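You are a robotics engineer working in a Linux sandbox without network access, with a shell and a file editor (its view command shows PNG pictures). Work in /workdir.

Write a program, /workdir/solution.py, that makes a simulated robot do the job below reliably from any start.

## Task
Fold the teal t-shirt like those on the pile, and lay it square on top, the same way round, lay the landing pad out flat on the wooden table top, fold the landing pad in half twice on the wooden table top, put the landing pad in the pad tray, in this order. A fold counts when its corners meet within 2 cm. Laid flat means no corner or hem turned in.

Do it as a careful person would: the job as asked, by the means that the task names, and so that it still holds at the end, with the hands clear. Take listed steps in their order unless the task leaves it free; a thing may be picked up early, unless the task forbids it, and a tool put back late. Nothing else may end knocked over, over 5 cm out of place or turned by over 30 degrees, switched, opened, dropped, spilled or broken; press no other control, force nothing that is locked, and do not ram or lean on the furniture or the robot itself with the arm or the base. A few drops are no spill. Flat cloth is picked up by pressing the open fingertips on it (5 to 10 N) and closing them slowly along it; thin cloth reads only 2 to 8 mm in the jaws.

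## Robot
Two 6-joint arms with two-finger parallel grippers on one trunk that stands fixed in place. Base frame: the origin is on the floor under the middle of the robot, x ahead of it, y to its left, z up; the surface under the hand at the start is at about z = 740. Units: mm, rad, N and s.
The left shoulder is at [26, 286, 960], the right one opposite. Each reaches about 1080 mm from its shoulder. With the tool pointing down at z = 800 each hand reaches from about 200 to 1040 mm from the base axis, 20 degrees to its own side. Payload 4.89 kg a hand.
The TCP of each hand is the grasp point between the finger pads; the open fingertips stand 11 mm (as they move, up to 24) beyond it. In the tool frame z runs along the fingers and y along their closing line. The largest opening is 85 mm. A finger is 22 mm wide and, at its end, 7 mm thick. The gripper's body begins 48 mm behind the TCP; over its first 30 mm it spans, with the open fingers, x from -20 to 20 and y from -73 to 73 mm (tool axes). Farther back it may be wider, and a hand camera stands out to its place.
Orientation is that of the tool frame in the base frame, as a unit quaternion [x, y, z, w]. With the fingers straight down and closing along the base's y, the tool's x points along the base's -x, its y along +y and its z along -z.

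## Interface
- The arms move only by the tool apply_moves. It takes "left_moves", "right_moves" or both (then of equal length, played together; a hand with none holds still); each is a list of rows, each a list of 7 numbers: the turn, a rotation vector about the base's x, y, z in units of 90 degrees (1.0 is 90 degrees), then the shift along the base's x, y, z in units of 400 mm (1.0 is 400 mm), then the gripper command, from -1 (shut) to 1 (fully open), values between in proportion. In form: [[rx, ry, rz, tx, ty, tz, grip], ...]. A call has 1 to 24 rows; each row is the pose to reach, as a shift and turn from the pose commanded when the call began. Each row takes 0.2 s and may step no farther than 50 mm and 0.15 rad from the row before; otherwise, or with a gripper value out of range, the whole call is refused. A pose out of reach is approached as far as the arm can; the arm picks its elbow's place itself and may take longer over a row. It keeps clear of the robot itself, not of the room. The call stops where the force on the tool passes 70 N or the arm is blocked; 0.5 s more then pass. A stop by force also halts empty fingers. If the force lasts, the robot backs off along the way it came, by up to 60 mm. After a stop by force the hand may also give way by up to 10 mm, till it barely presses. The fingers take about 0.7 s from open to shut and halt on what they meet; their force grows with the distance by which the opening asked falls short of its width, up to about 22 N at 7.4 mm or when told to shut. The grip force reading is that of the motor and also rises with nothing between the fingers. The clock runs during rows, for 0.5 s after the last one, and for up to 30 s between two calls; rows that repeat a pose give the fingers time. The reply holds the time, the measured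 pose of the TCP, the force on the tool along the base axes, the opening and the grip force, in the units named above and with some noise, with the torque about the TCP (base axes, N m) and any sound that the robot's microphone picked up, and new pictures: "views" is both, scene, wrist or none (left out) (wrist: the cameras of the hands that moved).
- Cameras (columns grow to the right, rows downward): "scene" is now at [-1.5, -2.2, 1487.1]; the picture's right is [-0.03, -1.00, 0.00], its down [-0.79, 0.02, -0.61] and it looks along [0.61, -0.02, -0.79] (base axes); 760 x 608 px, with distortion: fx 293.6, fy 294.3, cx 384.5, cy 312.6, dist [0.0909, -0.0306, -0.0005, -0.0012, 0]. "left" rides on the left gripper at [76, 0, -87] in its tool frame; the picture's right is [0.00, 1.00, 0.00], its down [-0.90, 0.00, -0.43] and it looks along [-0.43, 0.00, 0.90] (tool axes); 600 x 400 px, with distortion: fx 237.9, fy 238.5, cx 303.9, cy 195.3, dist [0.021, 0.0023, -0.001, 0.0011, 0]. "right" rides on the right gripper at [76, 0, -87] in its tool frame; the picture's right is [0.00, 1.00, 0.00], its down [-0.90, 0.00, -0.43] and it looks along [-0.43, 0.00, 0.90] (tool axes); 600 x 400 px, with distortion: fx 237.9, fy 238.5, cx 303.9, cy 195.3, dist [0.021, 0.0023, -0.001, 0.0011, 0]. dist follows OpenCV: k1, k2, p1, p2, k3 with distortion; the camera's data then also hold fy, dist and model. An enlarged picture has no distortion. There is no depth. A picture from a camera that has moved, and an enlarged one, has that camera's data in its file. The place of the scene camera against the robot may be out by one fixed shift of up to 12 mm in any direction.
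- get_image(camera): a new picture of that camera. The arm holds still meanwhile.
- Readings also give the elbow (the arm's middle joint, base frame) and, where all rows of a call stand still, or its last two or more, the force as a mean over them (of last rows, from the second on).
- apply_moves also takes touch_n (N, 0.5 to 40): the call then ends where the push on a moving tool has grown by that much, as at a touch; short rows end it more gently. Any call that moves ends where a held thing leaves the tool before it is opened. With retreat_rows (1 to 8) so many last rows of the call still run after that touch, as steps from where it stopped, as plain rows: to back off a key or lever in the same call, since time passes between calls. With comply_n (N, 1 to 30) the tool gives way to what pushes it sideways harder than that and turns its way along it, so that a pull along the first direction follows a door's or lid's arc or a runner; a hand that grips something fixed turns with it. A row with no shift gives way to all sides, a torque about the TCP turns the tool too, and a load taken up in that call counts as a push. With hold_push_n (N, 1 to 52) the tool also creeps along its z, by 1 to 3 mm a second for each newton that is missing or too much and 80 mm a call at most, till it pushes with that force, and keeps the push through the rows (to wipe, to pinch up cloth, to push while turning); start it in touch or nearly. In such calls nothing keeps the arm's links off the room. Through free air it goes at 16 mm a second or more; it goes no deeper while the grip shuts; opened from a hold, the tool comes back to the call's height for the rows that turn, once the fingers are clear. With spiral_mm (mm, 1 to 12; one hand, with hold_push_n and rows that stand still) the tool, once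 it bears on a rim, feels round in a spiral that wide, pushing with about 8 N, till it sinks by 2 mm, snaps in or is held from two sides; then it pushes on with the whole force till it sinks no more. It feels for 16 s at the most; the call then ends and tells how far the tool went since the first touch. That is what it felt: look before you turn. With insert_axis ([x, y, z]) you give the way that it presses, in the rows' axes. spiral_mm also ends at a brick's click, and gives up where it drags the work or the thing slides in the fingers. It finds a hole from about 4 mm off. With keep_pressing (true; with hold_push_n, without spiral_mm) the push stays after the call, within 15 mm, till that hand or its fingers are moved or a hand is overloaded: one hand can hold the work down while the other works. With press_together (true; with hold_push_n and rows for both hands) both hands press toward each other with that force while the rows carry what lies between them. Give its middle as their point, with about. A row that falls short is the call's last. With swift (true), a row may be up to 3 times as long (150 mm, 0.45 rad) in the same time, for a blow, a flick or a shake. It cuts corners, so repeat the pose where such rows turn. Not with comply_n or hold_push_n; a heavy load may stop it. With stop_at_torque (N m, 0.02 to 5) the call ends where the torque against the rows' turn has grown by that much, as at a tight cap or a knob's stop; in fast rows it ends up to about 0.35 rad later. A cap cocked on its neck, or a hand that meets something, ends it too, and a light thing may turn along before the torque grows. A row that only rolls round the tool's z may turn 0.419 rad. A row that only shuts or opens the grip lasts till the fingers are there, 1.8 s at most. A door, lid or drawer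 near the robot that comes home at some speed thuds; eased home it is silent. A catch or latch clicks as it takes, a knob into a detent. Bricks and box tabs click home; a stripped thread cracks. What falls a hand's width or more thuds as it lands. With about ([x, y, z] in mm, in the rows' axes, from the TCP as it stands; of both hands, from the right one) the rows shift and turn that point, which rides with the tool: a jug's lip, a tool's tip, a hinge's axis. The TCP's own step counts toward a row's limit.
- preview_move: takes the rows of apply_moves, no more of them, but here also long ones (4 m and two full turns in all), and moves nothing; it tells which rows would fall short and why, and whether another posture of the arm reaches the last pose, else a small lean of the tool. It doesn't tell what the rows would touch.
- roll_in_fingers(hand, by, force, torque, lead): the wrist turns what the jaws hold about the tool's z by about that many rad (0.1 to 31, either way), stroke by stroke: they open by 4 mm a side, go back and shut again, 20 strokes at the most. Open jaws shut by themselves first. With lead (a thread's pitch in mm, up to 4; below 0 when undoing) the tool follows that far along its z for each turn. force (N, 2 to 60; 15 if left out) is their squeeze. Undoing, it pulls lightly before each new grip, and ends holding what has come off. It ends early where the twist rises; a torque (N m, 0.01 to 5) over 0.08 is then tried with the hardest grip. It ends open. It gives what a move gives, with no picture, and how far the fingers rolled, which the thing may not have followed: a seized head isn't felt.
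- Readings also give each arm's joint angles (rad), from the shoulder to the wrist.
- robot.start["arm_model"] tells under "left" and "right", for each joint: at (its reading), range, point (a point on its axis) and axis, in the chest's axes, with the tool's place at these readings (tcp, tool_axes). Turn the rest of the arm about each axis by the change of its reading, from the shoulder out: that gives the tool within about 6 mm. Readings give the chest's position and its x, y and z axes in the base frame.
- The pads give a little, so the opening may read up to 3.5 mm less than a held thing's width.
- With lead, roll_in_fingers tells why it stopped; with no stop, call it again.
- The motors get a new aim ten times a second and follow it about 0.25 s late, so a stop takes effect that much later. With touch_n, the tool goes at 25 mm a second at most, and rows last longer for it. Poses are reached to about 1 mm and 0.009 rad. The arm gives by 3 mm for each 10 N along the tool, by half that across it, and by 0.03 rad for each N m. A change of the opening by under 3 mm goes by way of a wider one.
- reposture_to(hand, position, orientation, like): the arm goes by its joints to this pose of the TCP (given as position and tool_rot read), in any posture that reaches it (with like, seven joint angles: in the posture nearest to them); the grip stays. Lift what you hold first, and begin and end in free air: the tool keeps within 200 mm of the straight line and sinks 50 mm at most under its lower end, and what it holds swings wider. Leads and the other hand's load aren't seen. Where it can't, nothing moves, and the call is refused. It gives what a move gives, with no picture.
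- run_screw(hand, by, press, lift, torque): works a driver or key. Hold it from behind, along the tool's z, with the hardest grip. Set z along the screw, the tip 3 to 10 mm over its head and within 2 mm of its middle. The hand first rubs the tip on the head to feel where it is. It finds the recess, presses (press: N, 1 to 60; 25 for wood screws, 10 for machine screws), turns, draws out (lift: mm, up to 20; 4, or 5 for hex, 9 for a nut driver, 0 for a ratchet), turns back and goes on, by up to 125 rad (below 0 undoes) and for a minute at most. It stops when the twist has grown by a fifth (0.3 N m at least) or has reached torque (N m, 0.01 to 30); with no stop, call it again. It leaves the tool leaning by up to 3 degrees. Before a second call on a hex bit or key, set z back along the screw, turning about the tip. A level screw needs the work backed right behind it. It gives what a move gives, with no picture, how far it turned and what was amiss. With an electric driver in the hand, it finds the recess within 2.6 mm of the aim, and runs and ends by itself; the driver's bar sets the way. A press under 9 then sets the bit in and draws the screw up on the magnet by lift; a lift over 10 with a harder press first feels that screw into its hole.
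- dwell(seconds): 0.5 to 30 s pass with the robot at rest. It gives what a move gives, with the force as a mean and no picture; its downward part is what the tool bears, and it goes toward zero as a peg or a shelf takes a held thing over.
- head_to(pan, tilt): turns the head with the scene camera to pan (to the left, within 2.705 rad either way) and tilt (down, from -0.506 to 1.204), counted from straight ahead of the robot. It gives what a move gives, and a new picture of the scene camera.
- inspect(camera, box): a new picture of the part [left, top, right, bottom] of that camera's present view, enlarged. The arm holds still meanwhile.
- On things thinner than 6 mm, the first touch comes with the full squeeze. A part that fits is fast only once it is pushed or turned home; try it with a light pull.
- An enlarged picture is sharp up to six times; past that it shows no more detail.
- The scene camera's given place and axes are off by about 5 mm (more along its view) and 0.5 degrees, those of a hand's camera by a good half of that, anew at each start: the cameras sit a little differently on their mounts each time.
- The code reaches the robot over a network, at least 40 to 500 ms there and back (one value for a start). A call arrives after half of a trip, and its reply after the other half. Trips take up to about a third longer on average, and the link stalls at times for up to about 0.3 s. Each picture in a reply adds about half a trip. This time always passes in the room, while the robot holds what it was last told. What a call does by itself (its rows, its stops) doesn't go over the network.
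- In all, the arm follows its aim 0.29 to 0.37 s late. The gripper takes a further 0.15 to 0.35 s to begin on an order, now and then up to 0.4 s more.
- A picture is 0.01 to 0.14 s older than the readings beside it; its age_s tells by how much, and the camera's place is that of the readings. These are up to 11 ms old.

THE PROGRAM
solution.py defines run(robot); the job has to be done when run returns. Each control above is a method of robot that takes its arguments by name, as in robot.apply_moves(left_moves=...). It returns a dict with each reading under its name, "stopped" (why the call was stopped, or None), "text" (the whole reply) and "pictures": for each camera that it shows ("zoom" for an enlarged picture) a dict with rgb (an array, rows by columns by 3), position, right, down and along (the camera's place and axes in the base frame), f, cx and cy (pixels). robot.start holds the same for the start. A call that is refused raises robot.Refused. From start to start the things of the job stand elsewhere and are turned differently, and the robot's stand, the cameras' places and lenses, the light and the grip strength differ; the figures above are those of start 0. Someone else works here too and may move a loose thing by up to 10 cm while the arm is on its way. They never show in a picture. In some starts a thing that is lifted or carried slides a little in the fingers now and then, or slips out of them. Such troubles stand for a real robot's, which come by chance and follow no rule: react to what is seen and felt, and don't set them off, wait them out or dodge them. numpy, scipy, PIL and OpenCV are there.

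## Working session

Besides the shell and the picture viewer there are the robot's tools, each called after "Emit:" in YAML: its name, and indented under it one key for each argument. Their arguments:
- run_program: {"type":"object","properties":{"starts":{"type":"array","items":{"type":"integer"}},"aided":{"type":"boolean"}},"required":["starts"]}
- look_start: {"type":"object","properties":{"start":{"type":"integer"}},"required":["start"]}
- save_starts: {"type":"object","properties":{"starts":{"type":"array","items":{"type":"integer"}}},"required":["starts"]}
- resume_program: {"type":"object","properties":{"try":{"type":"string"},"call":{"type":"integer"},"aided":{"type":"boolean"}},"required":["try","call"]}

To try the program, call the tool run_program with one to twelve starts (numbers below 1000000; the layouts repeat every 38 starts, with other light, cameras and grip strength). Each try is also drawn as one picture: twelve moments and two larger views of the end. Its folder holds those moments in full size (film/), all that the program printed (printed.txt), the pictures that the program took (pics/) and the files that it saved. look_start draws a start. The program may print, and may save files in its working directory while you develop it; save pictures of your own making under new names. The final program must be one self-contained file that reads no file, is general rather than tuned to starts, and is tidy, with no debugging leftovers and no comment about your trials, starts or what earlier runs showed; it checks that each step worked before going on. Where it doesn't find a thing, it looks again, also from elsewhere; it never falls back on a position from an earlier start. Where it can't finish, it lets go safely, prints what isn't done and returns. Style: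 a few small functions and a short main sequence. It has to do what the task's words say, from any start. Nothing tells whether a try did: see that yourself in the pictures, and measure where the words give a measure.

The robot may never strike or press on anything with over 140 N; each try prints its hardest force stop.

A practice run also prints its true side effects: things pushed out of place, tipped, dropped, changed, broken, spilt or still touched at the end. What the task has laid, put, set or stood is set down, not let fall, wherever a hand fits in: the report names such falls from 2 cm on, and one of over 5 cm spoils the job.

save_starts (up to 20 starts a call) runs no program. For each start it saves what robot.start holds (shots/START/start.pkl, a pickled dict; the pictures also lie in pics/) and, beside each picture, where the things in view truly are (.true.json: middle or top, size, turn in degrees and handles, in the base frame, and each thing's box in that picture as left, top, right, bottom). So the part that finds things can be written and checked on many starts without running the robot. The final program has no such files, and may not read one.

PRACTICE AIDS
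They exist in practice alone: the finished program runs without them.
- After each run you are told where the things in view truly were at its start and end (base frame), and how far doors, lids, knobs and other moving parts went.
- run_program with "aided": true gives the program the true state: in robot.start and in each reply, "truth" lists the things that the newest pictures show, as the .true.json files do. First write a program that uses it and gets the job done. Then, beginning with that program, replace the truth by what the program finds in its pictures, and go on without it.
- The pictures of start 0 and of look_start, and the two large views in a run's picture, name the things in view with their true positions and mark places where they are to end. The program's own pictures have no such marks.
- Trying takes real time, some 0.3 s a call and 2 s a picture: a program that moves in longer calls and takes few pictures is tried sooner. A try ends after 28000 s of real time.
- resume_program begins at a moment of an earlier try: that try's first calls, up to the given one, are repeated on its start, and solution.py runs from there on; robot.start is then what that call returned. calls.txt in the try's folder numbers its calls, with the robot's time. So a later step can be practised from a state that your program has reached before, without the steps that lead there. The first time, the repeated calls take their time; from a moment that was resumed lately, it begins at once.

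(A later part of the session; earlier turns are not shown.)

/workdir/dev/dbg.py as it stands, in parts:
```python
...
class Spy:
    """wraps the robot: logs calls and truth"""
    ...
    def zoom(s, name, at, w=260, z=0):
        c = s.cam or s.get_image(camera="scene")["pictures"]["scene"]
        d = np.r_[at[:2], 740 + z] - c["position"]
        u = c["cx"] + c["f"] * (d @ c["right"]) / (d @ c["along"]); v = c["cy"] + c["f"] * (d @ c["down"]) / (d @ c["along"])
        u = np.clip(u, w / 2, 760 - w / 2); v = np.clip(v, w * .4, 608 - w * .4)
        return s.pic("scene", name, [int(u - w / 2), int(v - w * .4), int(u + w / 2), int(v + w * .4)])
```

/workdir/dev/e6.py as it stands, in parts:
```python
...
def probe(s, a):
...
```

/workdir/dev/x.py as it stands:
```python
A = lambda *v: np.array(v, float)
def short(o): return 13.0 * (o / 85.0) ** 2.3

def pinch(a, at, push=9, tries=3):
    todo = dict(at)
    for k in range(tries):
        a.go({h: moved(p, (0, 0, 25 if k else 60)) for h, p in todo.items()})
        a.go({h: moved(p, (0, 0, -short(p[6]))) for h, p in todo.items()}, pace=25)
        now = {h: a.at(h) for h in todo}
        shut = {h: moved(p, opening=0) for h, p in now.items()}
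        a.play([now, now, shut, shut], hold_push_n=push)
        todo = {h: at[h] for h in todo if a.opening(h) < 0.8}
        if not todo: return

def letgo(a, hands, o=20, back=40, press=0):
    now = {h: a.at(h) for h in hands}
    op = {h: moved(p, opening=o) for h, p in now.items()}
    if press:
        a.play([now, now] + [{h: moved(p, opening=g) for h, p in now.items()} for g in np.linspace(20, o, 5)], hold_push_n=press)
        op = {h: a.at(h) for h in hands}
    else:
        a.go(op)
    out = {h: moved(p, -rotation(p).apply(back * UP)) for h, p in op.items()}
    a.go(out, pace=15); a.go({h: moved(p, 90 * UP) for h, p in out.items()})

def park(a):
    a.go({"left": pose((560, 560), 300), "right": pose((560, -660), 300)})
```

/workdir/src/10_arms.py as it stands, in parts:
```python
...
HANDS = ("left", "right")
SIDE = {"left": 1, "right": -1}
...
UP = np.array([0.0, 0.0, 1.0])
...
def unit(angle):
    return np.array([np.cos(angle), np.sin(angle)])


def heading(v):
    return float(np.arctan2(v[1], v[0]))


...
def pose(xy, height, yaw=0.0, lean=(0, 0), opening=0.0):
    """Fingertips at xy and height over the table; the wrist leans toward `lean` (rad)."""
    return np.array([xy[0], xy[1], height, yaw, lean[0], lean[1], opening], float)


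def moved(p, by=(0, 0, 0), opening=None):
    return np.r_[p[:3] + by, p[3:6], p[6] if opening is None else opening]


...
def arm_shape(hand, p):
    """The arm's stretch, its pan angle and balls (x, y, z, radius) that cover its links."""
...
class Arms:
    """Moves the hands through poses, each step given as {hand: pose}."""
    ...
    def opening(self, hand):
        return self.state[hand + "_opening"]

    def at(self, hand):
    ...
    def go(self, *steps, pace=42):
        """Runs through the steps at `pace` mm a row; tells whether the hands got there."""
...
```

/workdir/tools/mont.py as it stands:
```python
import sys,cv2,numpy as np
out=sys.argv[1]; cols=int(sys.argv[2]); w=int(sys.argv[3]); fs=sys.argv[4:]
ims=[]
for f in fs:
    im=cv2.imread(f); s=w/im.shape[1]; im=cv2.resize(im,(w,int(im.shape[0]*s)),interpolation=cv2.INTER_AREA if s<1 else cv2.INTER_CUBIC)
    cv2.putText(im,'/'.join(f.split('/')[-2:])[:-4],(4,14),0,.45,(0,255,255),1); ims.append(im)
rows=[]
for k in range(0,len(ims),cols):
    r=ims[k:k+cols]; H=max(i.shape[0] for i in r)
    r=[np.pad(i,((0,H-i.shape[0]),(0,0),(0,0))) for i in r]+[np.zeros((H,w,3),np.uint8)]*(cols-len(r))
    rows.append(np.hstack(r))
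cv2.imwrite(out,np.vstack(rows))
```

```bash
cd /workdir && cat > tools/probe.py <<'E'
import pickle,re,collections,sys
exec(open('src/10_arms.py').read())
np.set_printoptions(suppress=True,precision=2,linewidth=200)
o=pickle.load(open('runs/008_start1/probe.pkl','rb'))
names=sum([[n]*k for n,k in zip('base sh upper elbow fore w1 w2 hand fing cam tip'.split(),[3,3,9,3,9,4,4,5,3,2,2])],[])
def gap(P):
    a,b=(arm_shape(h,P[h])[2] for h in HANDS)
    D=np.linalg.norm(a[:, None, :3] - b[None, :, :3], axis=2) - a[:, None, 3] - b[None, :, 3]
    i,j=np.unravel_index(D.argmin(),D.shape); return round(D.min()),names[i],names[j]
def own(h,p):
    a=arm_shape(h,p)[2]
    D=np.linalg.norm(a[:, None, :3] - a[None, :, :3], axis=2) - a[:, None, 3] - a[None, :, 3]
    D=D[:27,31:]
    i,j=np.unravel_index(D.argmin(),D.shape); return round(D.min()),names[i],names[j+31]
ok=[]
for r,t in o:
    if t=='every row is in reach':
        ok.append((gap(r[-1]),own('left',r[-1]['left']),own('right',r[-1]['right'])));continue
    for m in re.finditer(r'(left|right) hand would fall short.*?\(row (\d+): ([^;]*)',t):
        h,k,why=m.group(1),int(m.group(2))-1,m.group(3)
        s,pan,_=arm_shape(h,r[k][h])
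        if 'joint 6' in why: print('J6',h,round(r[k][h][3]-pan,2),r[k][h][4:6]);continue
        print(why[-14:],h,r[k][h][:6],round(s),round(pan,2),gap(r[k]),gap(r[k-1])[0],own(h,r[k][h]))
print(sorted(x[0] for x in ok)[:25])
print(sorted(x[i] for x in ok for i in (1,2))[:15])
E
python3 tools/probe.py | sort | cut -c1-900
```

```text
 the other arm left [ 256.3  -193.62  177.87   -0.46   -0.23   -0.4 ] 662 -1.2 (0, 'fing', 'sh') 25 (41, 'fore', 'w2')
 the other arm left [ 319.41 -282.9   290.83    1.77   -0.43   -0.12] 706 -1.19 (-12, 'w2', 'w2') 9 (41, 'fore', 'w2')
 the other arm left [ 423.53 -195.88   32.37   -0.07   -0.02   -0.19] 651 -0.9 (-27, 'hand', 'w2') -9 (41, 'fore', 'w2')
 the other arm left [377.42 -94.67 235.58   0.03   0.    -0.03] 571 -0.8 (-16, 'w2', 'w2') -1 (41, 'fore', 'w2')
 the other arm left [480.23 -71.35 220.81  -0.1    0.01   0.13] 570 -0.61 (-13, 'w2', 'w1') 1 (41, 'fore', 'w2')
 the other arm left [486.87 159.14 141.96  -3.19   0.02   0.34] 385 -0.09 (17, 'w2', 'w2') 9 (41, 'fore', 'w2')
 the other arm left [506.55 132.07  77.78  -3.21  -0.03  -0.44] 496 -0.51 (-13, 'w2', 'w2') -5 (41, 'fore', 'w2')
 the other arm left [512.36 248.51  87.25  -2.92  -0.01  -0.25] 412 -0.22 (-18, 'w2', 'w2') -6 (41, 'fore', 'w2')
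 the other arm left [548.35 272.84 108.84  -2.8    0.     0.04] 419 -0.0 (-20, 'sh', 'cam') 8 (41, 'fore', 'w2')
 the other arm left [614.92 -82.56 109.51  -0.45  -0.22  -0.46] 698 -0.72 (-22, 'w2', 'w1') -8 (41, 'fore', 'w2')
 the other arm right [ 411.55 -347.47  174.61    2.4    -0.24   -0.42] 250 -0.6 (-25, 'fing', 'sh') 0 (41, 'fore', 'w2')
 the other arm right [ 435.51 -187.93  251.49    3.22    0.03   -0.4 ] 397 -0.02 (-70, 'w2', 'w2') -76 (41, 'fore', 'w2')
 the other arm right [ 505.79 -128.51  235.7     2.91    0.     -0.03] 498 0.31 (-16, 'w2', 'w2') -1 (41, 'fore', 'w2')
 the other arm right [217.88 212.71 115.74  -0.05   0.     0.04] 573 1.13 (8, 'sh', 'cam') 36 (41, 'fore', 'w2')
 the other arm right [355.16 217.82  87.36  -0.04  -0.01  -0.26] 539 0.89 (-18, 'w2', 'w2') -6 (41, 'fore', 'w2')
 the other arm right [496.81 128.72 142.26   0.33  -0.07   0.21] 650 0.78 (-14, 'w2', 'w2') 3 (41, 'fore', 'w2')
 the other arm right [511.55 173.26  45.47   0.43  -0.21   0.44] 706 0.89 (-15, 'w2', 'w2') -1 (41, 'fore', 'w2')
 the other arm right [607.83 -96.98 219.6    3.04   0.01   0.14] 608 0.37 (-27, 'w2', 'w2') -13 (41, 'fore', 'w2')
J6 left -2.42 [-0.03 -0.41]
J6 left -2.75 [0.   0.02]
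J6 left -2.82 [0.03 0.28]
J6 left -2.9 [0.03 0.5 ]
J6 left -3.02 [-0.02 -0.14]
J6 left -3.1 [-0.05  0.4 ]
J6 left 3.09 [-0.47 -0.27]
J6 left 3.11 [-0.04 -0.26]
J6 left 3.12 [0.04 0.06]
J6 left 3.13 [-0.18 -0.29]
J6 left 3.13 [0.13 0.3 ]
J6 left 3.13 [0.24 0.28]
J6 left 3.14 [ 0.02 -0.28]
J6 left 3.14 [-0.3  -0.18]
J6 left 3.15 [-0.19 -0.25]
J6 left 3.15 [0.16 0.29]
J6 left 3.16 [-0.23 -0.35]
J6 left 3.17 [-0.23 -0.5 ]
J6 left 3.17 [-0.26 -0.18]
J6 left 3.18 [0.04 0.24]
J6 left 3.19 [-0.19 -0.29]
J6 left 3.19 [-0.21 -0.23]
J6 left 3.2 [-0.09 -0.18]
J6 left 3.21 [-0.14 -0.32]
J6 left 3.22 [-0.    0.18]
J6 left 3.22 [-0.03  0.32]
J6 left 3.22 [-0.06  0.46]
J6 right -3.08 [-0.01 -0.1 ]
J6 right -3.09 [-0.24  0.15]
J6 right -3.09 [0.02 0.2 ]
J6 right -3.1 [-0.01  0.1 ]
J6 right -3.1 [-0.04  0.31]
J6 right -3.11 [0.02 0.36]
J6 right -3.12 [-0.    0.34]
J6 right -3.12 [-0.18  0.29]
J6 right -3.14 [ 0.23 -0.42]
J6 right -3.16 [ 0.11 -0.36]
J6 right -3.16 [ 0.21 -0.45]
J6 right -3.17 [-0.03 -0.38]
J6 right -3.18 [ 0.01 -0.04]
J6 right -3.18 [-0.01  0.02]
J6 right -3.18 [-0.16  0.23]
J6 right -3.19 [-0.02  0.39]
J6 right -3.19 [-0.06  0.49]
J6 right -3.2 [-0.01  0.11]
J6 right -3.2 [-0.04  0.1 ]
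J6 right -3.2 [-0.04  0.35]
J6 right -3.2 [-0.05  0.16]
J6 right -3.22 [ 0.11 -0.21]
J6 right -3.23 [ 0.01 -0.03]
J6 right 2.87 [ 0.02 -0.36]
J6 right 3.07 [-0.04  0.42]
[(-24, 'cam', 'hand'), (-24, 'cam', 'hand'), (-17, 'cam', 'hand'), (-14, 'cam', 'hand'), (-14, 'cam', 'hand'), (-11, 'hand', 'cam'), (-10, 'cam', 'cam'), (-7, 'w2', 'w2'), (-4, 'cam', 'hand'), (-4, 'w2', 'w1'), (-1, 'hand', 'cam'), (1, 'w2', 'w2'), (2, 'cam', 'hand'), (2, 'w2', 'w1'), (4, 'cam', 'hand'), (6, 'w2', 'w2'), (10, 'w2', 'w2'), (12, 'cam', 'hand'), (13, 'cam', 'hand'), (13, 'w2', 'w2'), (17, 'hand', 'cam'), (18, 'cam', 'hand'), (18, 'w2', 'w2'), (19, 'hand', 'cam'), (21, 'cam', 'hand')]
[(16, 'upper', 'w2'), (18, 'upper', 'w2'), (22, 'upper', 'w2'), (26, 'upper', 'w2'), (28, 'upper', 'w2'), (37, 'sh', 'fing'), (41, 'fore', 'w2'), (41, 'fore', 'w2'), (41, 'fore', 'w2'), (41, 'fore', 'w2'), (41, 'fore', 'w2'), (41, 'fore', 'w2'), (41, 'fore', 'w2'), (41, 'fore', 'w2'), (41, 'fore', 'w2')]
e robot's body left [386.59 287.39  66.61  -1.62  -0.39   0.11] 128 0.14 (154, 'w2', 'w2') 166 (-1, 'upper', 'w2')
e robot's body right [ 249.34 -351.78   34.39    0.37    0.18   -0.41] 143 -0.75 (76, 'cam', 'hand') 82 (18, 'upper', 'w2')
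e robot's body right [ 310.8  -374.81   55.3    -1.6    -0.04    0.01] 142 -0.39 (133, 'hand', 'cam') 142 (12, 'upper', 'w2')
e robot's body right [ 356.   -471.04  292.66    1.84   -0.45   -0.13] 307 -1.18 (-31, 'w2', 'w2') -12 (41, 'fore', 'w2')
e robot's body right [ 384.29 -360.52   63.52   -1.5    -0.38    0.18] 127 -0.13 (104, 'hand', 'cam') 116 (-1, 'upper', 'w2')
e robot's body right [ 393.93 -340.77  129.42   -0.93   -0.45   -0.25] 139 -0.59 (1, 'cam', 'cam') 14 (9, 'upper', 'w2')
e robot's body right [ 435.71 -362.26  120.05    1.87   -0.52   -0.21] 142 -0.56 (65, 'hand', 'upper') 88 (11, 'upper', 'w2')
```

```bash
cd /workdir
cat > dev/e7.py <<'E'

def run(robot):
    s = Spy(robot); a = Arms(s); var = s.k // 38 - 6
    o = (48, 66, 85)[var % 3]; push = (5, 9, 16, 28)[var // 3]
    C = lambda: np.array(s.truth["landing pad"]["own_corners"])[:, :2]
    c = C(); m = c.mean(0); th = heading(c[3] - c[2]) - np.pi / 2
    def two(c, th, w, u, z, t=0, o=0):
        U, V = unit(th), unit(th + np.pi / 2)
        return {h: pose(c + u * U + SIDE[h] * w * V, z, th - SIDE[h] * np.pi / 2, t * U, o) for h in HANDS}
    pinch(a, two(m, th, 172, -8, 2, o=48))
    c1 = A(525, 250)
    a.go(two(m, th, 171, 0, 200), two(c1, 0, 171, -110, 195), pace=30)
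    a.go(two(c1, 0, 171, -105, 175), two(c1, 0, 171, 80, 10, .6), pace=20)
    letgo(a, HANDS); park(a); s.zoom("fold1", c1, 200)
    c = C(); e = c.mean(0)
    for d, yaw, vs in ((22, 0, (140, -60)), (45, 0, (60, -140)), (o / 2 + 14, 1, (140, -60)), (o / 2 - 8, 1, (60, -140))):
        P = {h: pose(e + (d, v), 4, -SIDE[h] * yaw * np.pi / 2, opening=o) for h, v in zip(HANDS, vs)}
        pinch(a, P, push, 1)
        o1 = [a.opening(h) for h in HANDS]
        low = {h: a.at(h) for h in HANDS}
        a.go({h: moved(p, 22 * UP) for h, p in low.items()}); s.zoom("p", e, 180)
        print("RES", o, push, d, yaw, o1, [a.opening(h) for h in HANDS])
        a.go({h: moved(p, 2 * UP) for h, p in low.items()})
        letgo(a, HANDS, o, press=4)
    park(a); s.zoom("end", c1, 200)
E
cat src/10_arms.py dev/dbg.py dev/x.py dev/e7.py > solution.py; python3 -c "print([24+38*(6+i) for i in range(12)])"
```

```text
[252, 290, 328, 366, 404, 442, 480, 518, 556, 594, 632, 670]
```

Emit:
run_program:
  starts: [252,290,328,366,404,442,480,518,556,594,632,670]
  aided: true

```text
start 252: the program ran to its end; ended at 102 s after 48 calls; force stops 0; side effects: none; picture: runs/009_start252/film.png
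truly, at the start (base frame, mm): teal t-shirt middle [556.0, -200.0, 742.0], its own corners (two of the hem, then the upper outer ends) [[325.0, -33.0, 742.0], [325.0, -366.0, 742.0], [671.0, -452.0, 743.0], [671.0, 52.0, 743.0]], the middle of its top edge [759.0, -200.0, 742.0], 100% lying open; landing pad middle [462.0, 224.0, 741.0], its own corners [[285.0, 436.0, 741.0], [257.0, 56.0, 730.0], [630.0, 20.0, 751.0], [661.0, 400.0, 741.0]], 100% lying open; wooden table top top [655.0, -200.0, 740.0], turned -90.0 degrees; pad tray top [886.0, 439.0, 744.0], turned -91.0 degrees; pad tray middle [886.0, 439.0, 757.0], turned -91.0 degrees; folded teal t-shirt middle [495.0, -605.0, 771.0], turned -89.0 degrees; folded teal t-shirt middle [505.0, -601.0, 750.0], turned -91.0 degrees
truly, at the end (base frame, mm): teal t-shirt middle [556.0, -200.0, 742.0], its own corners (two of the hem, then the upper outer ends) [[325.0, -33.0, 742.0], [325.0, -367.0, 742.0], [671.0, -452.0, 743.0], [671.0, 52.0, 743.0]], the middle of its top edge [759.0, -200.0, 742.0], 100% lying open; landing pad middle [511.0, 238.0, 744.0], its own corners [[408.0, 408.0, 742.0], [419.0, 75.0, 743.0], [425.0, 53.0, 741.0], [430.0, 421.0, 741.0]], 48% lying open; wooden table top top [655.0, -200.0, 740.0], turned -90.0 degrees; pad tray top [886.0, 439.0, 744.0], turned -91.0 degrees; folded teal t-shirt middle [495.0, -605.0, 771.0], turned -89.0 degrees; folded teal t-shirt middle [505.0, -601.0, 750.0], turned -91.0 degrees

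start 290: the program ran to its end; ended at 105 s after 48 calls; force stops 0; side effects: none; picture: runs/009_start290/film.png
truly, at the start (base frame, mm): teal t-shirt middle [556.0, -200.0, 742.0], its own corners (two of the hem, then the upper outer ends) [[325.0, -33.0, 742.0], [325.0, -366.0, 742.0], [671.0, -452.0, 743.0], [671.0, 52.0, 743.0]], the middle of its top edge [759.0, -200.0, 742.0], 100% lying open; landing pad middle [462.0, 224.0, 741.0], its own corners [[285.0, 436.0, 741.0], [257.0, 56.0, 730.0], [630.0, 20.0, 751.0], [661.0, 400.0, 741.0]], 100% lying open; wooden table top top [655.0, -200.0, 740.0], turned -90.0 degrees; pad tray top [886.0, 439.0, 744.0], turned -91.0 degrees; pad tray middle [886.0, 439.0, 757.0], turned -91.0 degrees
truly, at the end (base frame, mm): teal t-shirt middle [556.0, -200.0, 742.0], its own corners (two of the hem, then the upper outer ends) [[325.0, -33.0, 742.0], [325.0, -367.0, 742.0], [671.0, -452.0, 743.0], [671.0, 52.0, 743.0]], the middle of its top edge [759.0, -200.0, 742.0], 100% lying open; landing pad middle [497.0, 255.0, 746.0], its own corners [[387.0, 406.0, 743.0], [427.0, 101.0, 744.0], [438.0, 75.0, 741.0], [405.0, 421.0, 741.0]], 43% lying open; wooden table top top [655.0, -200.0, 740.0], turned -90.0 degrees; pad tray top [886.0, 439.0, 744.0], turned -91.0 degrees; folded teal t-shirt middle [495.0, -605.0, 771.0], turned -89.0 degrees; folded teal t-shirt middle [505.0, -601.0, 750.0], turned -91.0 degrees

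start 328: the program ran to its end; ended at 109 s after 48 calls; force stops 0; side effects: none; picture: runs/009_start328/film.png
truly, at the start (base frame, mm): teal t-shirt middle [556.0, -200.0, 742.0], its own corners (two of the hem, then the upper outer ends) [[325.0, -33.0, 742.0], [325.0, -366.0, 742.0], [671.0, -452.0, 743.0], [671.0, 52.0, 743.0]], the middle of its top edge [759.0, -200.0, 742.0], 100% lying open; landing pad middle [462.0, 224.0, 741.0], its own corners [[285.0, 436.0, 741.0], [257.0, 56.0, 730.0], [630.0, 20.0, 751.0], [661.0, 400.0, 741.0]], 100% lying open; wooden table top top [655.0, -200.0, 740.0], turned -90.0 degrees; pad tray top [886.0, 439.0, 744.0], turned -91.0 degrees; folded teal t-shirt middle [495.0, -605.0, 771.0], turned -89.0 degrees; folded teal t-shirt middle [505.0, -601.0, 750.0], turned -91.0 degrees
truly, at the end (base frame, mm): teal t-shirt middle [556.0, -200.0, 742.0], its own corners (two of the hem, then the upper outer ends) [[325.0, -33.0, 742.0], [325.0, -367.0, 742.0], [671.0, -452.0, 743.0], [671.0, 52.0, 743.0]], the middle of its top edge [759.0, -200.0, 742.0], 100% lying open; landing pad middle [499.0, 260.0, 749.0], its own corners [[413.0, 422.0, 745.0], [463.0, 101.0, 743.0], [454.0, 80.0, 741.0], [440.0, 427.0, 741.0]], 33% lying open; wooden table top top [655.0, -200.0, 740.0], turned -90.0 degrees; pad tray top [886.0, 439.0, 744.0], turned -91.0 degrees; folded teal t-shirt middle [495.0, -605.0, 771.0], turned -89.0 degrees; folded teal t-shirt middle [505.0, -601.0, 750.0], turned -91.0 degrees

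start 366: the program ran to its end; ended at 113 s after 48 calls; force stops 0; side effects: none; picture: runs/009_start366/film.png
truly, at the start (base frame, mm): teal t-shirt middle [556.0, -200.0, 742.0], its own corners (two of the hem, then the upper outer ends) [[325.0, -33.0, 742.0], [325.0, -366.0, 742.0], [671.0, -452.0, 743.0], [671.0, 52.0, 743.0]], the middle of its top edge [759.0, -200.0, 742.0], 100% lying open; landing pad middle [462.0, 224.0, 741.0], its own corners [[285.0, 436.0, 741.0], [257.0, 56.0, 730.0], [630.0, 20.0, 751.0], [661.0, 400.0, 741.0]], 100% lying open; wooden table top top [655.0, -200.0, 740.0], turned -90.0 degrees; pad tray top [886.0, 439.0, 744.0], turned -91.0 degrees; pad tray middle [886.0, 439.0, 757.0], turned -91.0 degrees
truly, at the end (base frame, mm): teal t-shirt middle [556.0, -200.0, 742.0], its own corners (two of the hem, then the upper outer ends) [[325.0, -33.0, 742.0], [325.0, -367.0, 742.0], [671.0, -452.0, 743.0], [671.0, 52.0, 743.0]], the middle of its top edge [759.0, -200.0, 742.0], 100% lying open; landing pad middle [504.0, 247.0, 744.0], its own corners [[393.0, 403.0, 743.0], [410.0, 92.0, 744.0], [427.0, 72.0, 741.0], [424.0, 427.0, 741.0]], 49% lying open; wooden table top top [655.0, -200.0, 740.0], turned -90.0 degrees; pad tray top [886.0, 439.0, 744.0], turned -91.0 degrees; folded teal t-shirt middle [495.0, -605.0, 771.0], turned -89.0 degrees; folded teal t-shirt middle [505.0, -601.0, 750.0], turned -91.0 degrees

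start 404: the program ran to its end; ended at 105 s after 48 calls; force stops 0; side effects: none; picture: runs/009_start404/film.png
truly, at the start (base frame, mm): teal t-shirt middle [556.0, -200.0, 742.0], its own corners (two of the hem, then the upper outer ends) [[325.0, -33.0, 742.0], [325.0, -366.0, 742.0], [671.0, -452.0, 743.0], [671.0, 52.0, 743.0]], the middle of its top edge [759.0, -200.0, 742.0], 100% lying open; landing pad middle [462.0, 224.0, 741.0], its own corners [[285.0, 436.0, 741.0], [257.0, 56.0, 730.0], [630.0, 20.0, 751.0], [661.0, 400.0, 741.0]], 100% lying open; wooden table top top [655.0, -200.0, 740.0], turned -90.0 degrees; pad tray top [886.0, 439.0, 744.0], turned -91.0 degrees
truly, at the end (base frame, mm): teal t-shirt middle [556.0, -200.0, 742.0], its own corners (two of the hem, then the upper outer ends) [[325.0, -33.0, 742.0], [325.0, -367.0, 742.0], [671.0, -452.0, 743.0], [671.0, 52.0, 743.0]], the middle of its top edge [759.0, -200.0, 742.0], 100% lying open; landing pad middle [492.0, 237.0, 749.0], its own corners [[393.0, 369.0, 744.0], [403.0, 105.0, 745.0], [406.0, 88.0, 741.0], [396.0, 368.0, 741.0]], 39% lying open; wooden table top top [655.0, -200.0, 740.0], turned -90.0 degrees; pad tray top [886.0, 439.0, 744.0], turned -91.0 degrees; folded teal t-shirt middle [495.0, -605.0, 771.0], turned -89.0 degrees; folded teal t-shirt middle [505.0, -601.0, 750.0], turned -91.0 degrees

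start 442: the program ran to its end; ended at 105 s after 48 calls; force stops 0; side effects: none; picture: runs/009_start442/film.png
truly, at the start (base frame, mm): teal t-shirt middle [556.0, -200.0, 742.0], its own corners (two of the hem, then the upper outer ends) [[325.0, -33.0, 742.0], [325.0, -366.0, 742.0], [671.0, -452.0, 743.0], [671.0, 52.0, 743.0]], the middle of its top edge [759.0, -200.0, 742.0], 100% lying open; landing pad middle [462.0, 224.0, 741.0], its own corners [[285.0, 436.0, 741.0], [257.0, 56.0, 730.0], [630.0, 20.0, 751.0], [661.0, 400.0, 741.0]], 100% lying open; wooden table top top [655.0, -200.0, 740.0], turned -90.0 degrees; pad tray top [886.0, 439.0, 744.0], turned -91.0 degrees; pad tray middle [886.0, 439.0, 757.0], turned -91.0 degrees
truly, at the end (base frame, mm): teal t-shirt middle [556.0, -200.0, 742.0], its own corners (two of the hem, then the upper outer ends) [[325.0, -33.0, 742.0], [325.0, -367.0, 742.0], [671.0, -452.0, 743.0], [671.0, 52.0, 743.0]], the middle of its top edge [759.0, -200.0, 742.0], 100% lying open; landing pad middle [503.0, 255.0, 749.0], its own corners [[448.0, 421.0, 741.0], [464.0, 90.0, 772.0], [441.0, 84.0, 741.0], [440.0, 382.0, 741.0]], 37% lying open; wooden table top top [655.0, -200.0, 740.0], turned -90.0 degrees; pad tray top [886.0, 439.0, 744.0], turned -91.0 degrees; folded teal t-shirt middle [495.0, -605.0, 771.0], turned -89.0 degrees; folded teal t-shirt middle [505.0, -601.0, 750.0], turned -91.0 degrees

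start 480: the program ran to its end; ended at 107 s after 48 calls; force stops 2, the hardest at 70 N; side effects: none; picture: runs/009_start480/film.png
truly, at the start (base frame, mm): teal t-shirt middle [556.0, -200.0, 742.0], its own corners (two of the hem, then the upper outer ends) [[325.0, -33.0, 742.0], [325.0, -366.0, 742.0], [671.0, -452.0, 743.0], [671.0, 53.0, 743.0]], the middle of its top edge [759.0, -200.0, 742.0], 100% lying open; landing pad middle [462.0, 224.0, 741.0], its own corners [[285.0, 437.0, 741.0], [257.0, 56.0, 730.0], [630.0, 20.0, 751.0], [661.0, 400.0, 741.0]], 100% lying open; wooden table top top [655.0, -200.0, 740.0], turned -90.0 degrees; pad tray top [886.0, 439.0, 744.0], turned -91.0 degrees; pad tray middle [886.0, 439.0, 757.0], turned -91.0 degrees; folded teal t-shirt middle [495.0, -604.0, 771.0], turned -89.0 degrees; folded teal t-shirt middle [505.0, -600.0, 750.0], turned -91.0 degrees
truly, at the end (base frame, mm): teal t-shirt middle [556.0, -200.0, 742.0], its own corners (two of the hem, then the upper outer ends) [[325.0, -33.0, 742.0], [325.0, -366.0, 742.0], [671.0, -452.0, 743.0], [671.0, 53.0, 743.0]], the middle of its top edge [759.0, -200.0, 742.0], 100% lying open; landing pad middle [514.0, 235.0, 745.0], its own corners [[417.0, 407.0, 742.0], [420.0, 71.0, 754.0], [411.0, 72.0, 741.0], [452.0, 421.0, 741.0]], 46% lying open; wooden table top top [655.0, -200.0, 740.0], turned -90.0 degrees; pad tray top [886.0, 439.0, 744.0], turned -91.0 degrees; folded teal t-shirt middle [495.0, -604.0, 771.0], turned -89.0 degrees; folded teal t-shirt middle [505.0, -600.0, 750.0], turned -91.0 degrees

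start 518: the program ran to its end; ended at 104 s after 48 calls; force stops 1, the hardest at 70 N; side effects: none; picture: runs/009_start518/film.png
truly, at the start (base frame, mm): teal t-shirt middle [556.0, -200.0, 742.0], its own corners (two of the hem, then the upper outer ends) [[325.0, -33.0, 742.0], [325.0, -366.0, 742.0], [671.0, -452.0, 743.0], [671.0, 52.0, 743.0]], the middle of its top edge [759.0, -200.0, 742.0], 100% lying open; landing pad middle [462.0, 224.0, 741.0], its own corners [[285.0, 436.0, 741.0], [257.0, 56.0, 730.0], [630.0, 20.0, 751.0], [661.0, 400.0, 741.0]], 100% lying open; wooden table top top [655.0, -200.0, 740.0], turned -90.0 degrees; pad tray top [886.0, 439.0, 744.0], turned -91.0 degrees; pad tray middle [886.0, 439.0, 757.0], turned -91.0 degrees
truly, at the end (base frame, mm): teal t-shirt middle [556.0, -200.0, 742.0], its own corners (two of the hem, then the upper outer ends) [[325.0, -33.0, 742.0], [325.0, -367.0, 742.0], [671.0, -452.0, 743.0], [671.0, 52.0, 743.0]], the middle of its top edge [759.0, -200.0, 742.0], 100% lying open; landing pad middle [503.0, 233.0, 747.0], its own corners [[407.0, 398.0, 745.0], [427.0, 68.0, 760.0], [416.0, 74.0, 741.0], [436.0, 405.0, 741.0]], 43% lying open; wooden table top top [655.0, -200.0, 740.0], turned -90.0 degrees; pad tray top [886.0, 439.0, 744.0], turned -91.0 degrees; folded teal t-shirt middle [495.0, -605.0, 771.0], turned -89.0 degrees; folded teal t-shirt middle [505.0, -601.0, 750.0], turned -91.0 degrees

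start 556: the program ran to its end; ended at 115 s after 48 calls; force stops 2, the hardest at 70 N; side effects: none; picture: runs/009_start556/film.png
truly, at the start (base frame, mm): teal t-shirt middle [556.0, -200.0, 742.0], its own corners (two of the hem, then the upper outer ends) [[325.0, -33.0, 742.0], [325.0, -366.0, 742.0], [671.0, -452.0, 743.0], [671.0, 52.0, 743.0]], the middle of its top edge [759.0, -200.0, 742.0], 100% lying open; landing pad middle [462.0, 224.0, 741.0], its own corners [[285.0, 436.0, 741.0], [257.0, 56.0, 730.0], [630.0, 20.0, 751.0], [661.0, 400.0, 741.0]], 100% lying open; wooden table top top [655.0, -200.0, 740.0], turned -90.0 degrees; pad tray top [886.0, 439.0, 744.0], turned -91.0 degrees; pad tray middle [886.0, 439.0, 757.0], turned -91.0 degrees
truly, at the end (base frame, mm): teal t-shirt middle [556.0, -200.0, 742.0], its own corners (two of the hem, then the upper outer ends) [[325.0, -33.0, 742.0], [325.0, -367.0, 742.0], [671.0, -452.0, 743.0], [671.0, 52.0, 743.0]], the middle of its top edge [759.0, -200.0, 742.0], 100% lying open; landing pad middle [502.0, 254.0, 749.0], its own corners [[415.0, 398.0, 744.0], [468.0, 109.0, 742.0], [449.0, 80.0, 741.0], [423.0, 387.0, 741.0]], 36% lying open; wooden table top top [655.0, -200.0, 740.0], turned -90.0 degrees; pad tray top [886.0, 439.0, 744.0], turned -91.0 degrees; folded teal t-shirt middle [495.0, -605.0, 771.0], turned -89.0 degrees; folded teal t-shirt middle [505.0, -601.0, 750.0], turned -91.0 degrees

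start 594: the program ran to its end; ended at 111 s after 48 calls; force stops 4, the hardest at 70 N; side effects: none; picture: runs/009_start594/film.png
truly, at the start (base frame, mm): teal t-shirt middle [556.0, -200.0, 742.0], its own corners (two of the hem, then the upper outer ends) [[325.0, -33.0, 742.0], [325.0, -366.0, 742.0], [671.0, -452.0, 743.0], [671.0, 52.0, 743.0]], the middle of its top edge [759.0, -200.0, 742.0], 100% lying open; landing pad middle [462.0, 224.0, 741.0], its own corners [[285.0, 436.0, 741.0], [257.0, 56.0, 730.0], [630.0, 20.0, 751.0], [661.0, 400.0, 741.0]], 100% lying open; wooden table top top [655.0, -200.0, 740.0], turned -90.0 degrees; pad tray top [886.0, 439.0, 744.0], turned -91.0 degrees; pad tray middle [886.0, 439.0, 757.0], turned -91.0 degrees
truly, at the end (base frame, mm): teal t-shirt middle [556.0, -200.0, 742.0], its own corners (two of the hem, then the upper outer ends) [[325.0, -33.0, 742.0], [325.0, -367.0, 742.0], [671.0, -452.0, 742.0], [671.0, 52.0, 743.0]], the middle of its top edge [759.0, -200.0, 742.0], 100% lying open; landing pad middle [499.0, 245.0, 744.0], its own corners [[377.0, 405.0, 741.0], [425.0, 79.0, 744.0], [418.0, 70.0, 741.0], [424.0, 437.0, 741.0]], 48% lying open; wooden table top top [655.0, -200.0, 740.0], turned -90.0 degrees; pad tray top [886.0, 439.0, 744.0], turned -91.0 degrees; folded teal t-shirt middle [495.0, -605.0, 771.0], turned -89.0 degrees; folded teal t-shirt middle [505.0, -601.0, 750.0], turned -91.0 degrees

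start 632: the program ran to its end; ended at 113 s after 48 calls; force stops 4, the hardest at 70 N; side effects: none; picture: runs/009_start632/film.png
truly, at the start (base frame, mm): teal t-shirt middle [556.0, -200.0, 742.0], its own corners (two of the hem, then the upper outer ends) [[325.0, -33.0, 742.0], [325.0, -366.0, 742.0], [671.0, -452.0, 743.0], [671.0, 53.0, 743.0]], the middle of its top edge [759.0, -200.0, 742.0], 100% lying open; landing pad middle [462.0, 224.0, 741.0], its own corners [[285.0, 437.0, 741.0], [257.0, 56.0, 730.0], [630.0, 20.0, 751.0], [661.0, 400.0, 741.0]], 100% lying open; wooden table top top [655.0, -200.0, 740.0], turned -90.0 degrees; pad tray top [886.0, 439.0, 744.0], turned -91.0 degrees; folded teal t-shirt middle [495.0, -604.0, 771.0], turned -89.0 degrees; folded teal t-shirt middle [505.0, -600.0, 750.0], turned -91.0 degrees
truly, at the end (base frame, mm): teal t-shirt middle [556.0, -200.0, 742.0], its own corners (two of the hem, then the upper outer ends) [[325.0, -33.0, 742.0], [325.0, -366.0, 742.0], [671.0, -452.0, 743.0], [671.0, 53.0, 743.0]], the middle of its top edge [759.0, -200.0, 742.0], 100% lying open; landing pad middle [514.0, 251.0, 746.0], its own corners [[421.0, 421.0, 742.0], [428.0, 106.0, 741.0], [432.0, 76.0, 741.0], [431.0, 417.0, 741.0]], 45% lying open; wooden table top top [655.0, -200.0, 740.0], turned -90.0 degrees; pad tray top [886.0, 439.0, 744.0], turned -91.0 degrees; folded teal t-shirt middle [495.0, -604.0, 771.0], turned -89.0 degrees; folded teal t-shirt middle [505.0, -600.0, 750.0], turned -91.0 degrees

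start 670: the program ran to its end; ended at 97 s after 48 calls; force stops 3, the hardest at 70 N; side effects: none; picture: runs/009_start670/film.png
truly, at the start (base frame, mm): teal t-shirt middle [556.0, -200.0, 742.0], its own corners (two of the hem, then the upper outer ends) [[325.0, -33.0, 742.0], [325.0, -366.0, 742.0], [671.0, -452.0, 743.0], [671.0, 52.0, 743.0]], the middle of its top edge [759.0, -200.0, 742.0], 100% lying open; landing pad middle [462.0, 224.0, 741.0], its own corners [[285.0, 436.0, 741.0], [257.0, 56.0, 730.0], [630.0, 20.0, 751.0], [661.0, 400.0, 741.0]], 100% lying open; wooden table top top [655.0, -200.0, 740.0], turned -90.0 degrees; pad tray top [886.0, 439.0, 744.0], turned -91.0 degrees; pad tray middle [886.0, 439.0, 757.0], turned -91.0 degrees
truly, at the end (base frame, mm): teal t-shirt middle [556.0, -200.0, 742.0], its own corners (two of the hem, then the upper outer ends) [[325.0, -33.0, 742.0], [325.0, -367.0, 742.0], [671.0, -452.0, 743.0], [671.0, 52.0, 743.0]], the middle of its top edge [759.0, -200.0, 742.0], 100% lying open; landing pad middle [505.0, 243.0, 750.0], its own corners [[414.0, 416.0, 741.0], [438.0, 109.0, 742.0], [432.0, 70.0, 741.0], [435.0, 356.0, 741.0]], 36% lying open; wooden table top top [655.0, -200.0, 740.0], turned -90.0 degrees; pad tray top [886.0, 439.0, 744.0], turned -91.0 degrees; folded teal t-shirt middle [495.0, -605.0, 771.0], turned -89.0 degrees; folded teal t-shirt middle [505.0, -601.0, 750.0], turned -91.0 degrees
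```

```bash
cd /workdir; for d in runs/009_*; do grep -B30 "pic 01" $d/log.txt | grep "TRUE land" | tail -1; done; grep -h RES runs/009_*/log.txt | sort -k5,5n -k4,4n -k3,3n -k2,2n; grep -h "!" runs/009_*/log.txt | cut -c1-150; python3 tools/mont.py my/m0.png 4 480 runs/009_start366/0[1-4]*.png runs/009_start404/0[1-4]*.png runs/009_start480/0[1-4]*.png
```

```text
    TRUE land [[[437,440,743],[459,63,743],[438,52,741],[435,433,741]],None,770,0.51]
    TRUE land [[[440,443,743],[462,62,743],[447,52,741],[439,435,741]],None,768,0.5]
    TRUE land [[[438,443,743],[462,61,743],[432,59,741],[440,440,741]],None,766,0.52]
    TRUE land [[[437,451,743],[435,69,743],[438,58,741],[438,441,741]],None,762,0.52]
    TRUE land [[[439,454,743],[424,72,743],[431,61,741],[440,440,741]],None,763,0.52]
    TRUE land [[[438,445,743],[462,63,743],[429,58,741],[440,440,741]],None,763,0.52]
    TRUE land [[[438,442,743],[459,59,743],[453,48,741],[438,431,741]],None,769,0.49]
    TRUE land [[[440,437,743],[473,56,743],[457,49,741],[439,431,741]],None,769,0.51]
    TRUE land [[[445,446,743],[460,63,743],[452,51,741],[437,433,741]],None,770,0.49]
    TRUE land [[[438,447,743],[452,64,743],[429,61,741],[440,443,741]],None,764,0.52]
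    TRUE land [[[445,447,743],[455,64,743],[453,52,741],[436,434,741]],None,772,0.49]
    TRUE land [[[447,448,743],[433,67,743],[438,54,741],[455,434,741]],None,767,0.51]
RES 48 5 22 0 [0.0, 2.0] [0.0, 2.0]
RES 66 5 22 0 [4.8, 1.1] [4.8, 0.1]
RES 85 5 22 0 [4.4, 0.0] [4.4, 0.0]
RES 48 9 22 0 [2.6, 1.5] [2.6, 0.0]
RES 66 9 22 0 [0.1, 5.2] [0.1, 3.7]
RES 85 9 22 0 [10.8, 2.8] [7.2, 2.8]
RES 48 16 22 0 [2.4, 2.4] [2.4, 0.0]
RES 66 16 22 0 [2.7, 5.5] [0.1, 3.5]
RES 85 16 22 0 [6.9, 8.5] [6.4, 4.3]
RES 48 28 22 0 [5.5, 10.5] [0.0, 2.4]
RES 66 28 22 0 [5.1, 9.1] [3.0, 2.8]
RES 85 28 22 0 [33.3, 31.9] [2.6, 4.2]
RES 48 5 45 0 [2.3, 2.5] [2.3, 2.5]
RES 66 5 45 0 [3.9, 2.5] [3.9, 2.5]
RES 85 5 45 0 [2.9, 3.3] [2.9, 3.3]
RES 48 9 45 0 [2.4, 10.3] [2.6, 10.1]
RES 66 9 45 0 [7.6, 5.4] [6.9, 3.6]
RES 85 9 45 0 [6.7, 6.9] [5.3, 6.0]
RES 48 16 45 0 [11.2, 8.3] [6.4, 5.5]
RES 66 16 45 0 [7.9, 9.4] [4.4, 2.4]
RES 85 16 45 0 [3.2, 11.9] [3.2, 3.3]
RES 48 28 45 0 [2.4, 2.6] [2.4, 2.6]
RES 66 28 45 0 [3.1, 3.8] [3.1, 3.8]
RES 85 28 45 0 [3.5, 6.1] [3.5, 5.0]
RES 48 5 16.0 1 [2.8, 2.2] [2.8, 1.9]
RES 48 9 16.0 1 [8.1, 4.7] [2.8, 4.7]
RES 48 16 16.0 1 [3.1, 3.0] [3.1, 3.0]
RES 48 28 16.0 1 [2.4, 2.7] [2.4, 2.7]
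RES 66 5 25.0 1 [3.5, 3.6] [3.5, 3.6]
RES 66 9 25.0 1 [7.7, 4.0] [2.8, 3.4]
RES 66 16 25.0 1 [3.3, 6.7] [3.3, 4.1]
RES 66 28 25.0 1 [3.1, 12.7] [3.1, 12.7]
RES 85 5 34.5 1 [4.4, 4.7] [4.4, 4.7]
RES 85 9 34.5 1 [4.9, 3.9] [4.9, 3.7]
RES 85 16 34.5 1 [7.8, 6.1] [5.6, 4.8]
RES 85 28 34.5 1 [9.7, 4.6] [4.2, 4.6]
RES 48 5 38.0 1 [2.4, 2.0] [2.4, 2.0]
RES 48 9 38.0 1 [2.6, 2.9] [2.6, 2.9]
RES 48 16 38.0 1 [2.9, 3.4] [2.9, 2.6]
RES 48 28 38.0 1 [1.2, 2.3] [1.2, 2.3]
RES 66 5 47.0 1 [3.2, 3.8] [3.2, 3.0]
RES 66 9 47.0 1 [11.7, 7.6] [10.9, 7.6]
RES 66 16 47.0 1 [4.1, 11.1] [4.1, 3.9]
RES 66 28 47.0 1 [4.1, 11.1] [4.1, 11.1]
RES 85 5 56.5 1 [13.8, 3.9] [4.4, 3.7]
RES 85 9 56.5 1 [4.4, 4.1] [4.4, 4.2]
RES 85 16 56.5 1 [6.3, 12.2] [6.3, 3.2]
RES 85 28 56.5 1 [61.2, 59.6] [3.5, 5.3]
   ! call 14 stopped in row 1 (right hand): the held thing left the tool; the commanded pose is now the measured one
   ! call 14 stopped in row 1 (right hand): the held thing left the tool; the commanded pose is now the measured one
   ! call 14 stopped in row 1 (right hand): the held thing left the tool; the commanded pose is now the measured one
   ! call 14 stopped in row 1 (left hand): the held thing left the tool; the commanded pose is now the measured one
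   ! call 13 stopped in row 4 (left hand): the force on the tool passed its limit at 70 N (the readings are from after the stop); the commanded pose i
   ! call 40 stopped in row 4 (left hand): the force on the tool passed its limit at 70 N (the readings are from after the stop); the commanded pose i
   ! call 13 stopped in row 3 (left hand): the force on the tool passed its limit at 70 N (the readings are from after the stop); the commanded pose i
   ! call 22 stopped in row 3 (left hand): the force on the tool passed its limit at 70 N (the readings are from after the stop); the commanded pose i
   ! call 31 stopped in row 4 (left hand): the force on the tool passed its limit at 70 N (the readings are from after the stop); the commanded pose i
   ! call 13 stopped in row 3 (left hand): the force on the tool passed its limit at 70 N (the readings are from after the stop); the commanded pose i
   ! call 22 stopped in row 4 (left hand): the force on the tool passed its limit at 70 N (the readings are from after the stop); the commanded pose i
   ! call 31 stopped in row 3 (left hand): the force on the tool passed its limit at 70 N (the readings are from after the stop); the commanded pose i
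   ! call 40 stopped in row 3 (left hand): the force on the tool passed its limit at 70 N (the readings are from after the stop); the commanded pose i
   ! call 13 stopped in row 3 (left hand): the force on the tool passed its limit at 70 N (the readings are from after the stop); the commanded pose i
   ! call 22 stopped in row 4 (left hand): the force on the tool passed its limit at 70 N (the readings are from after the stop); the commanded pose i
   ! call 31 stopped in row 4 (left hand): the force on the tool passed its limit at 70 N (the readings are from after the stop); the commanded pose i
   ! call 40 stopped in row 4 (left hand): the force on the tool passed its limit at 70 N (the readings are from after the stop); the commanded pose i
   ! call 22 stopped in row 4 (left hand): the force on the tool passed its limit at 70 N (the readings are from after the stop); the commanded pose i
   ! call 23 stopped in row 1 (left hand): the force on the tool passed its limit at 70 N (the readings are from after the stop); the commanded pose i
   ! call 40 stopped in row 3 (left hand): the force on the tool passed its limit at 70 N (the readings are from after the stop); the commanded pose i
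```

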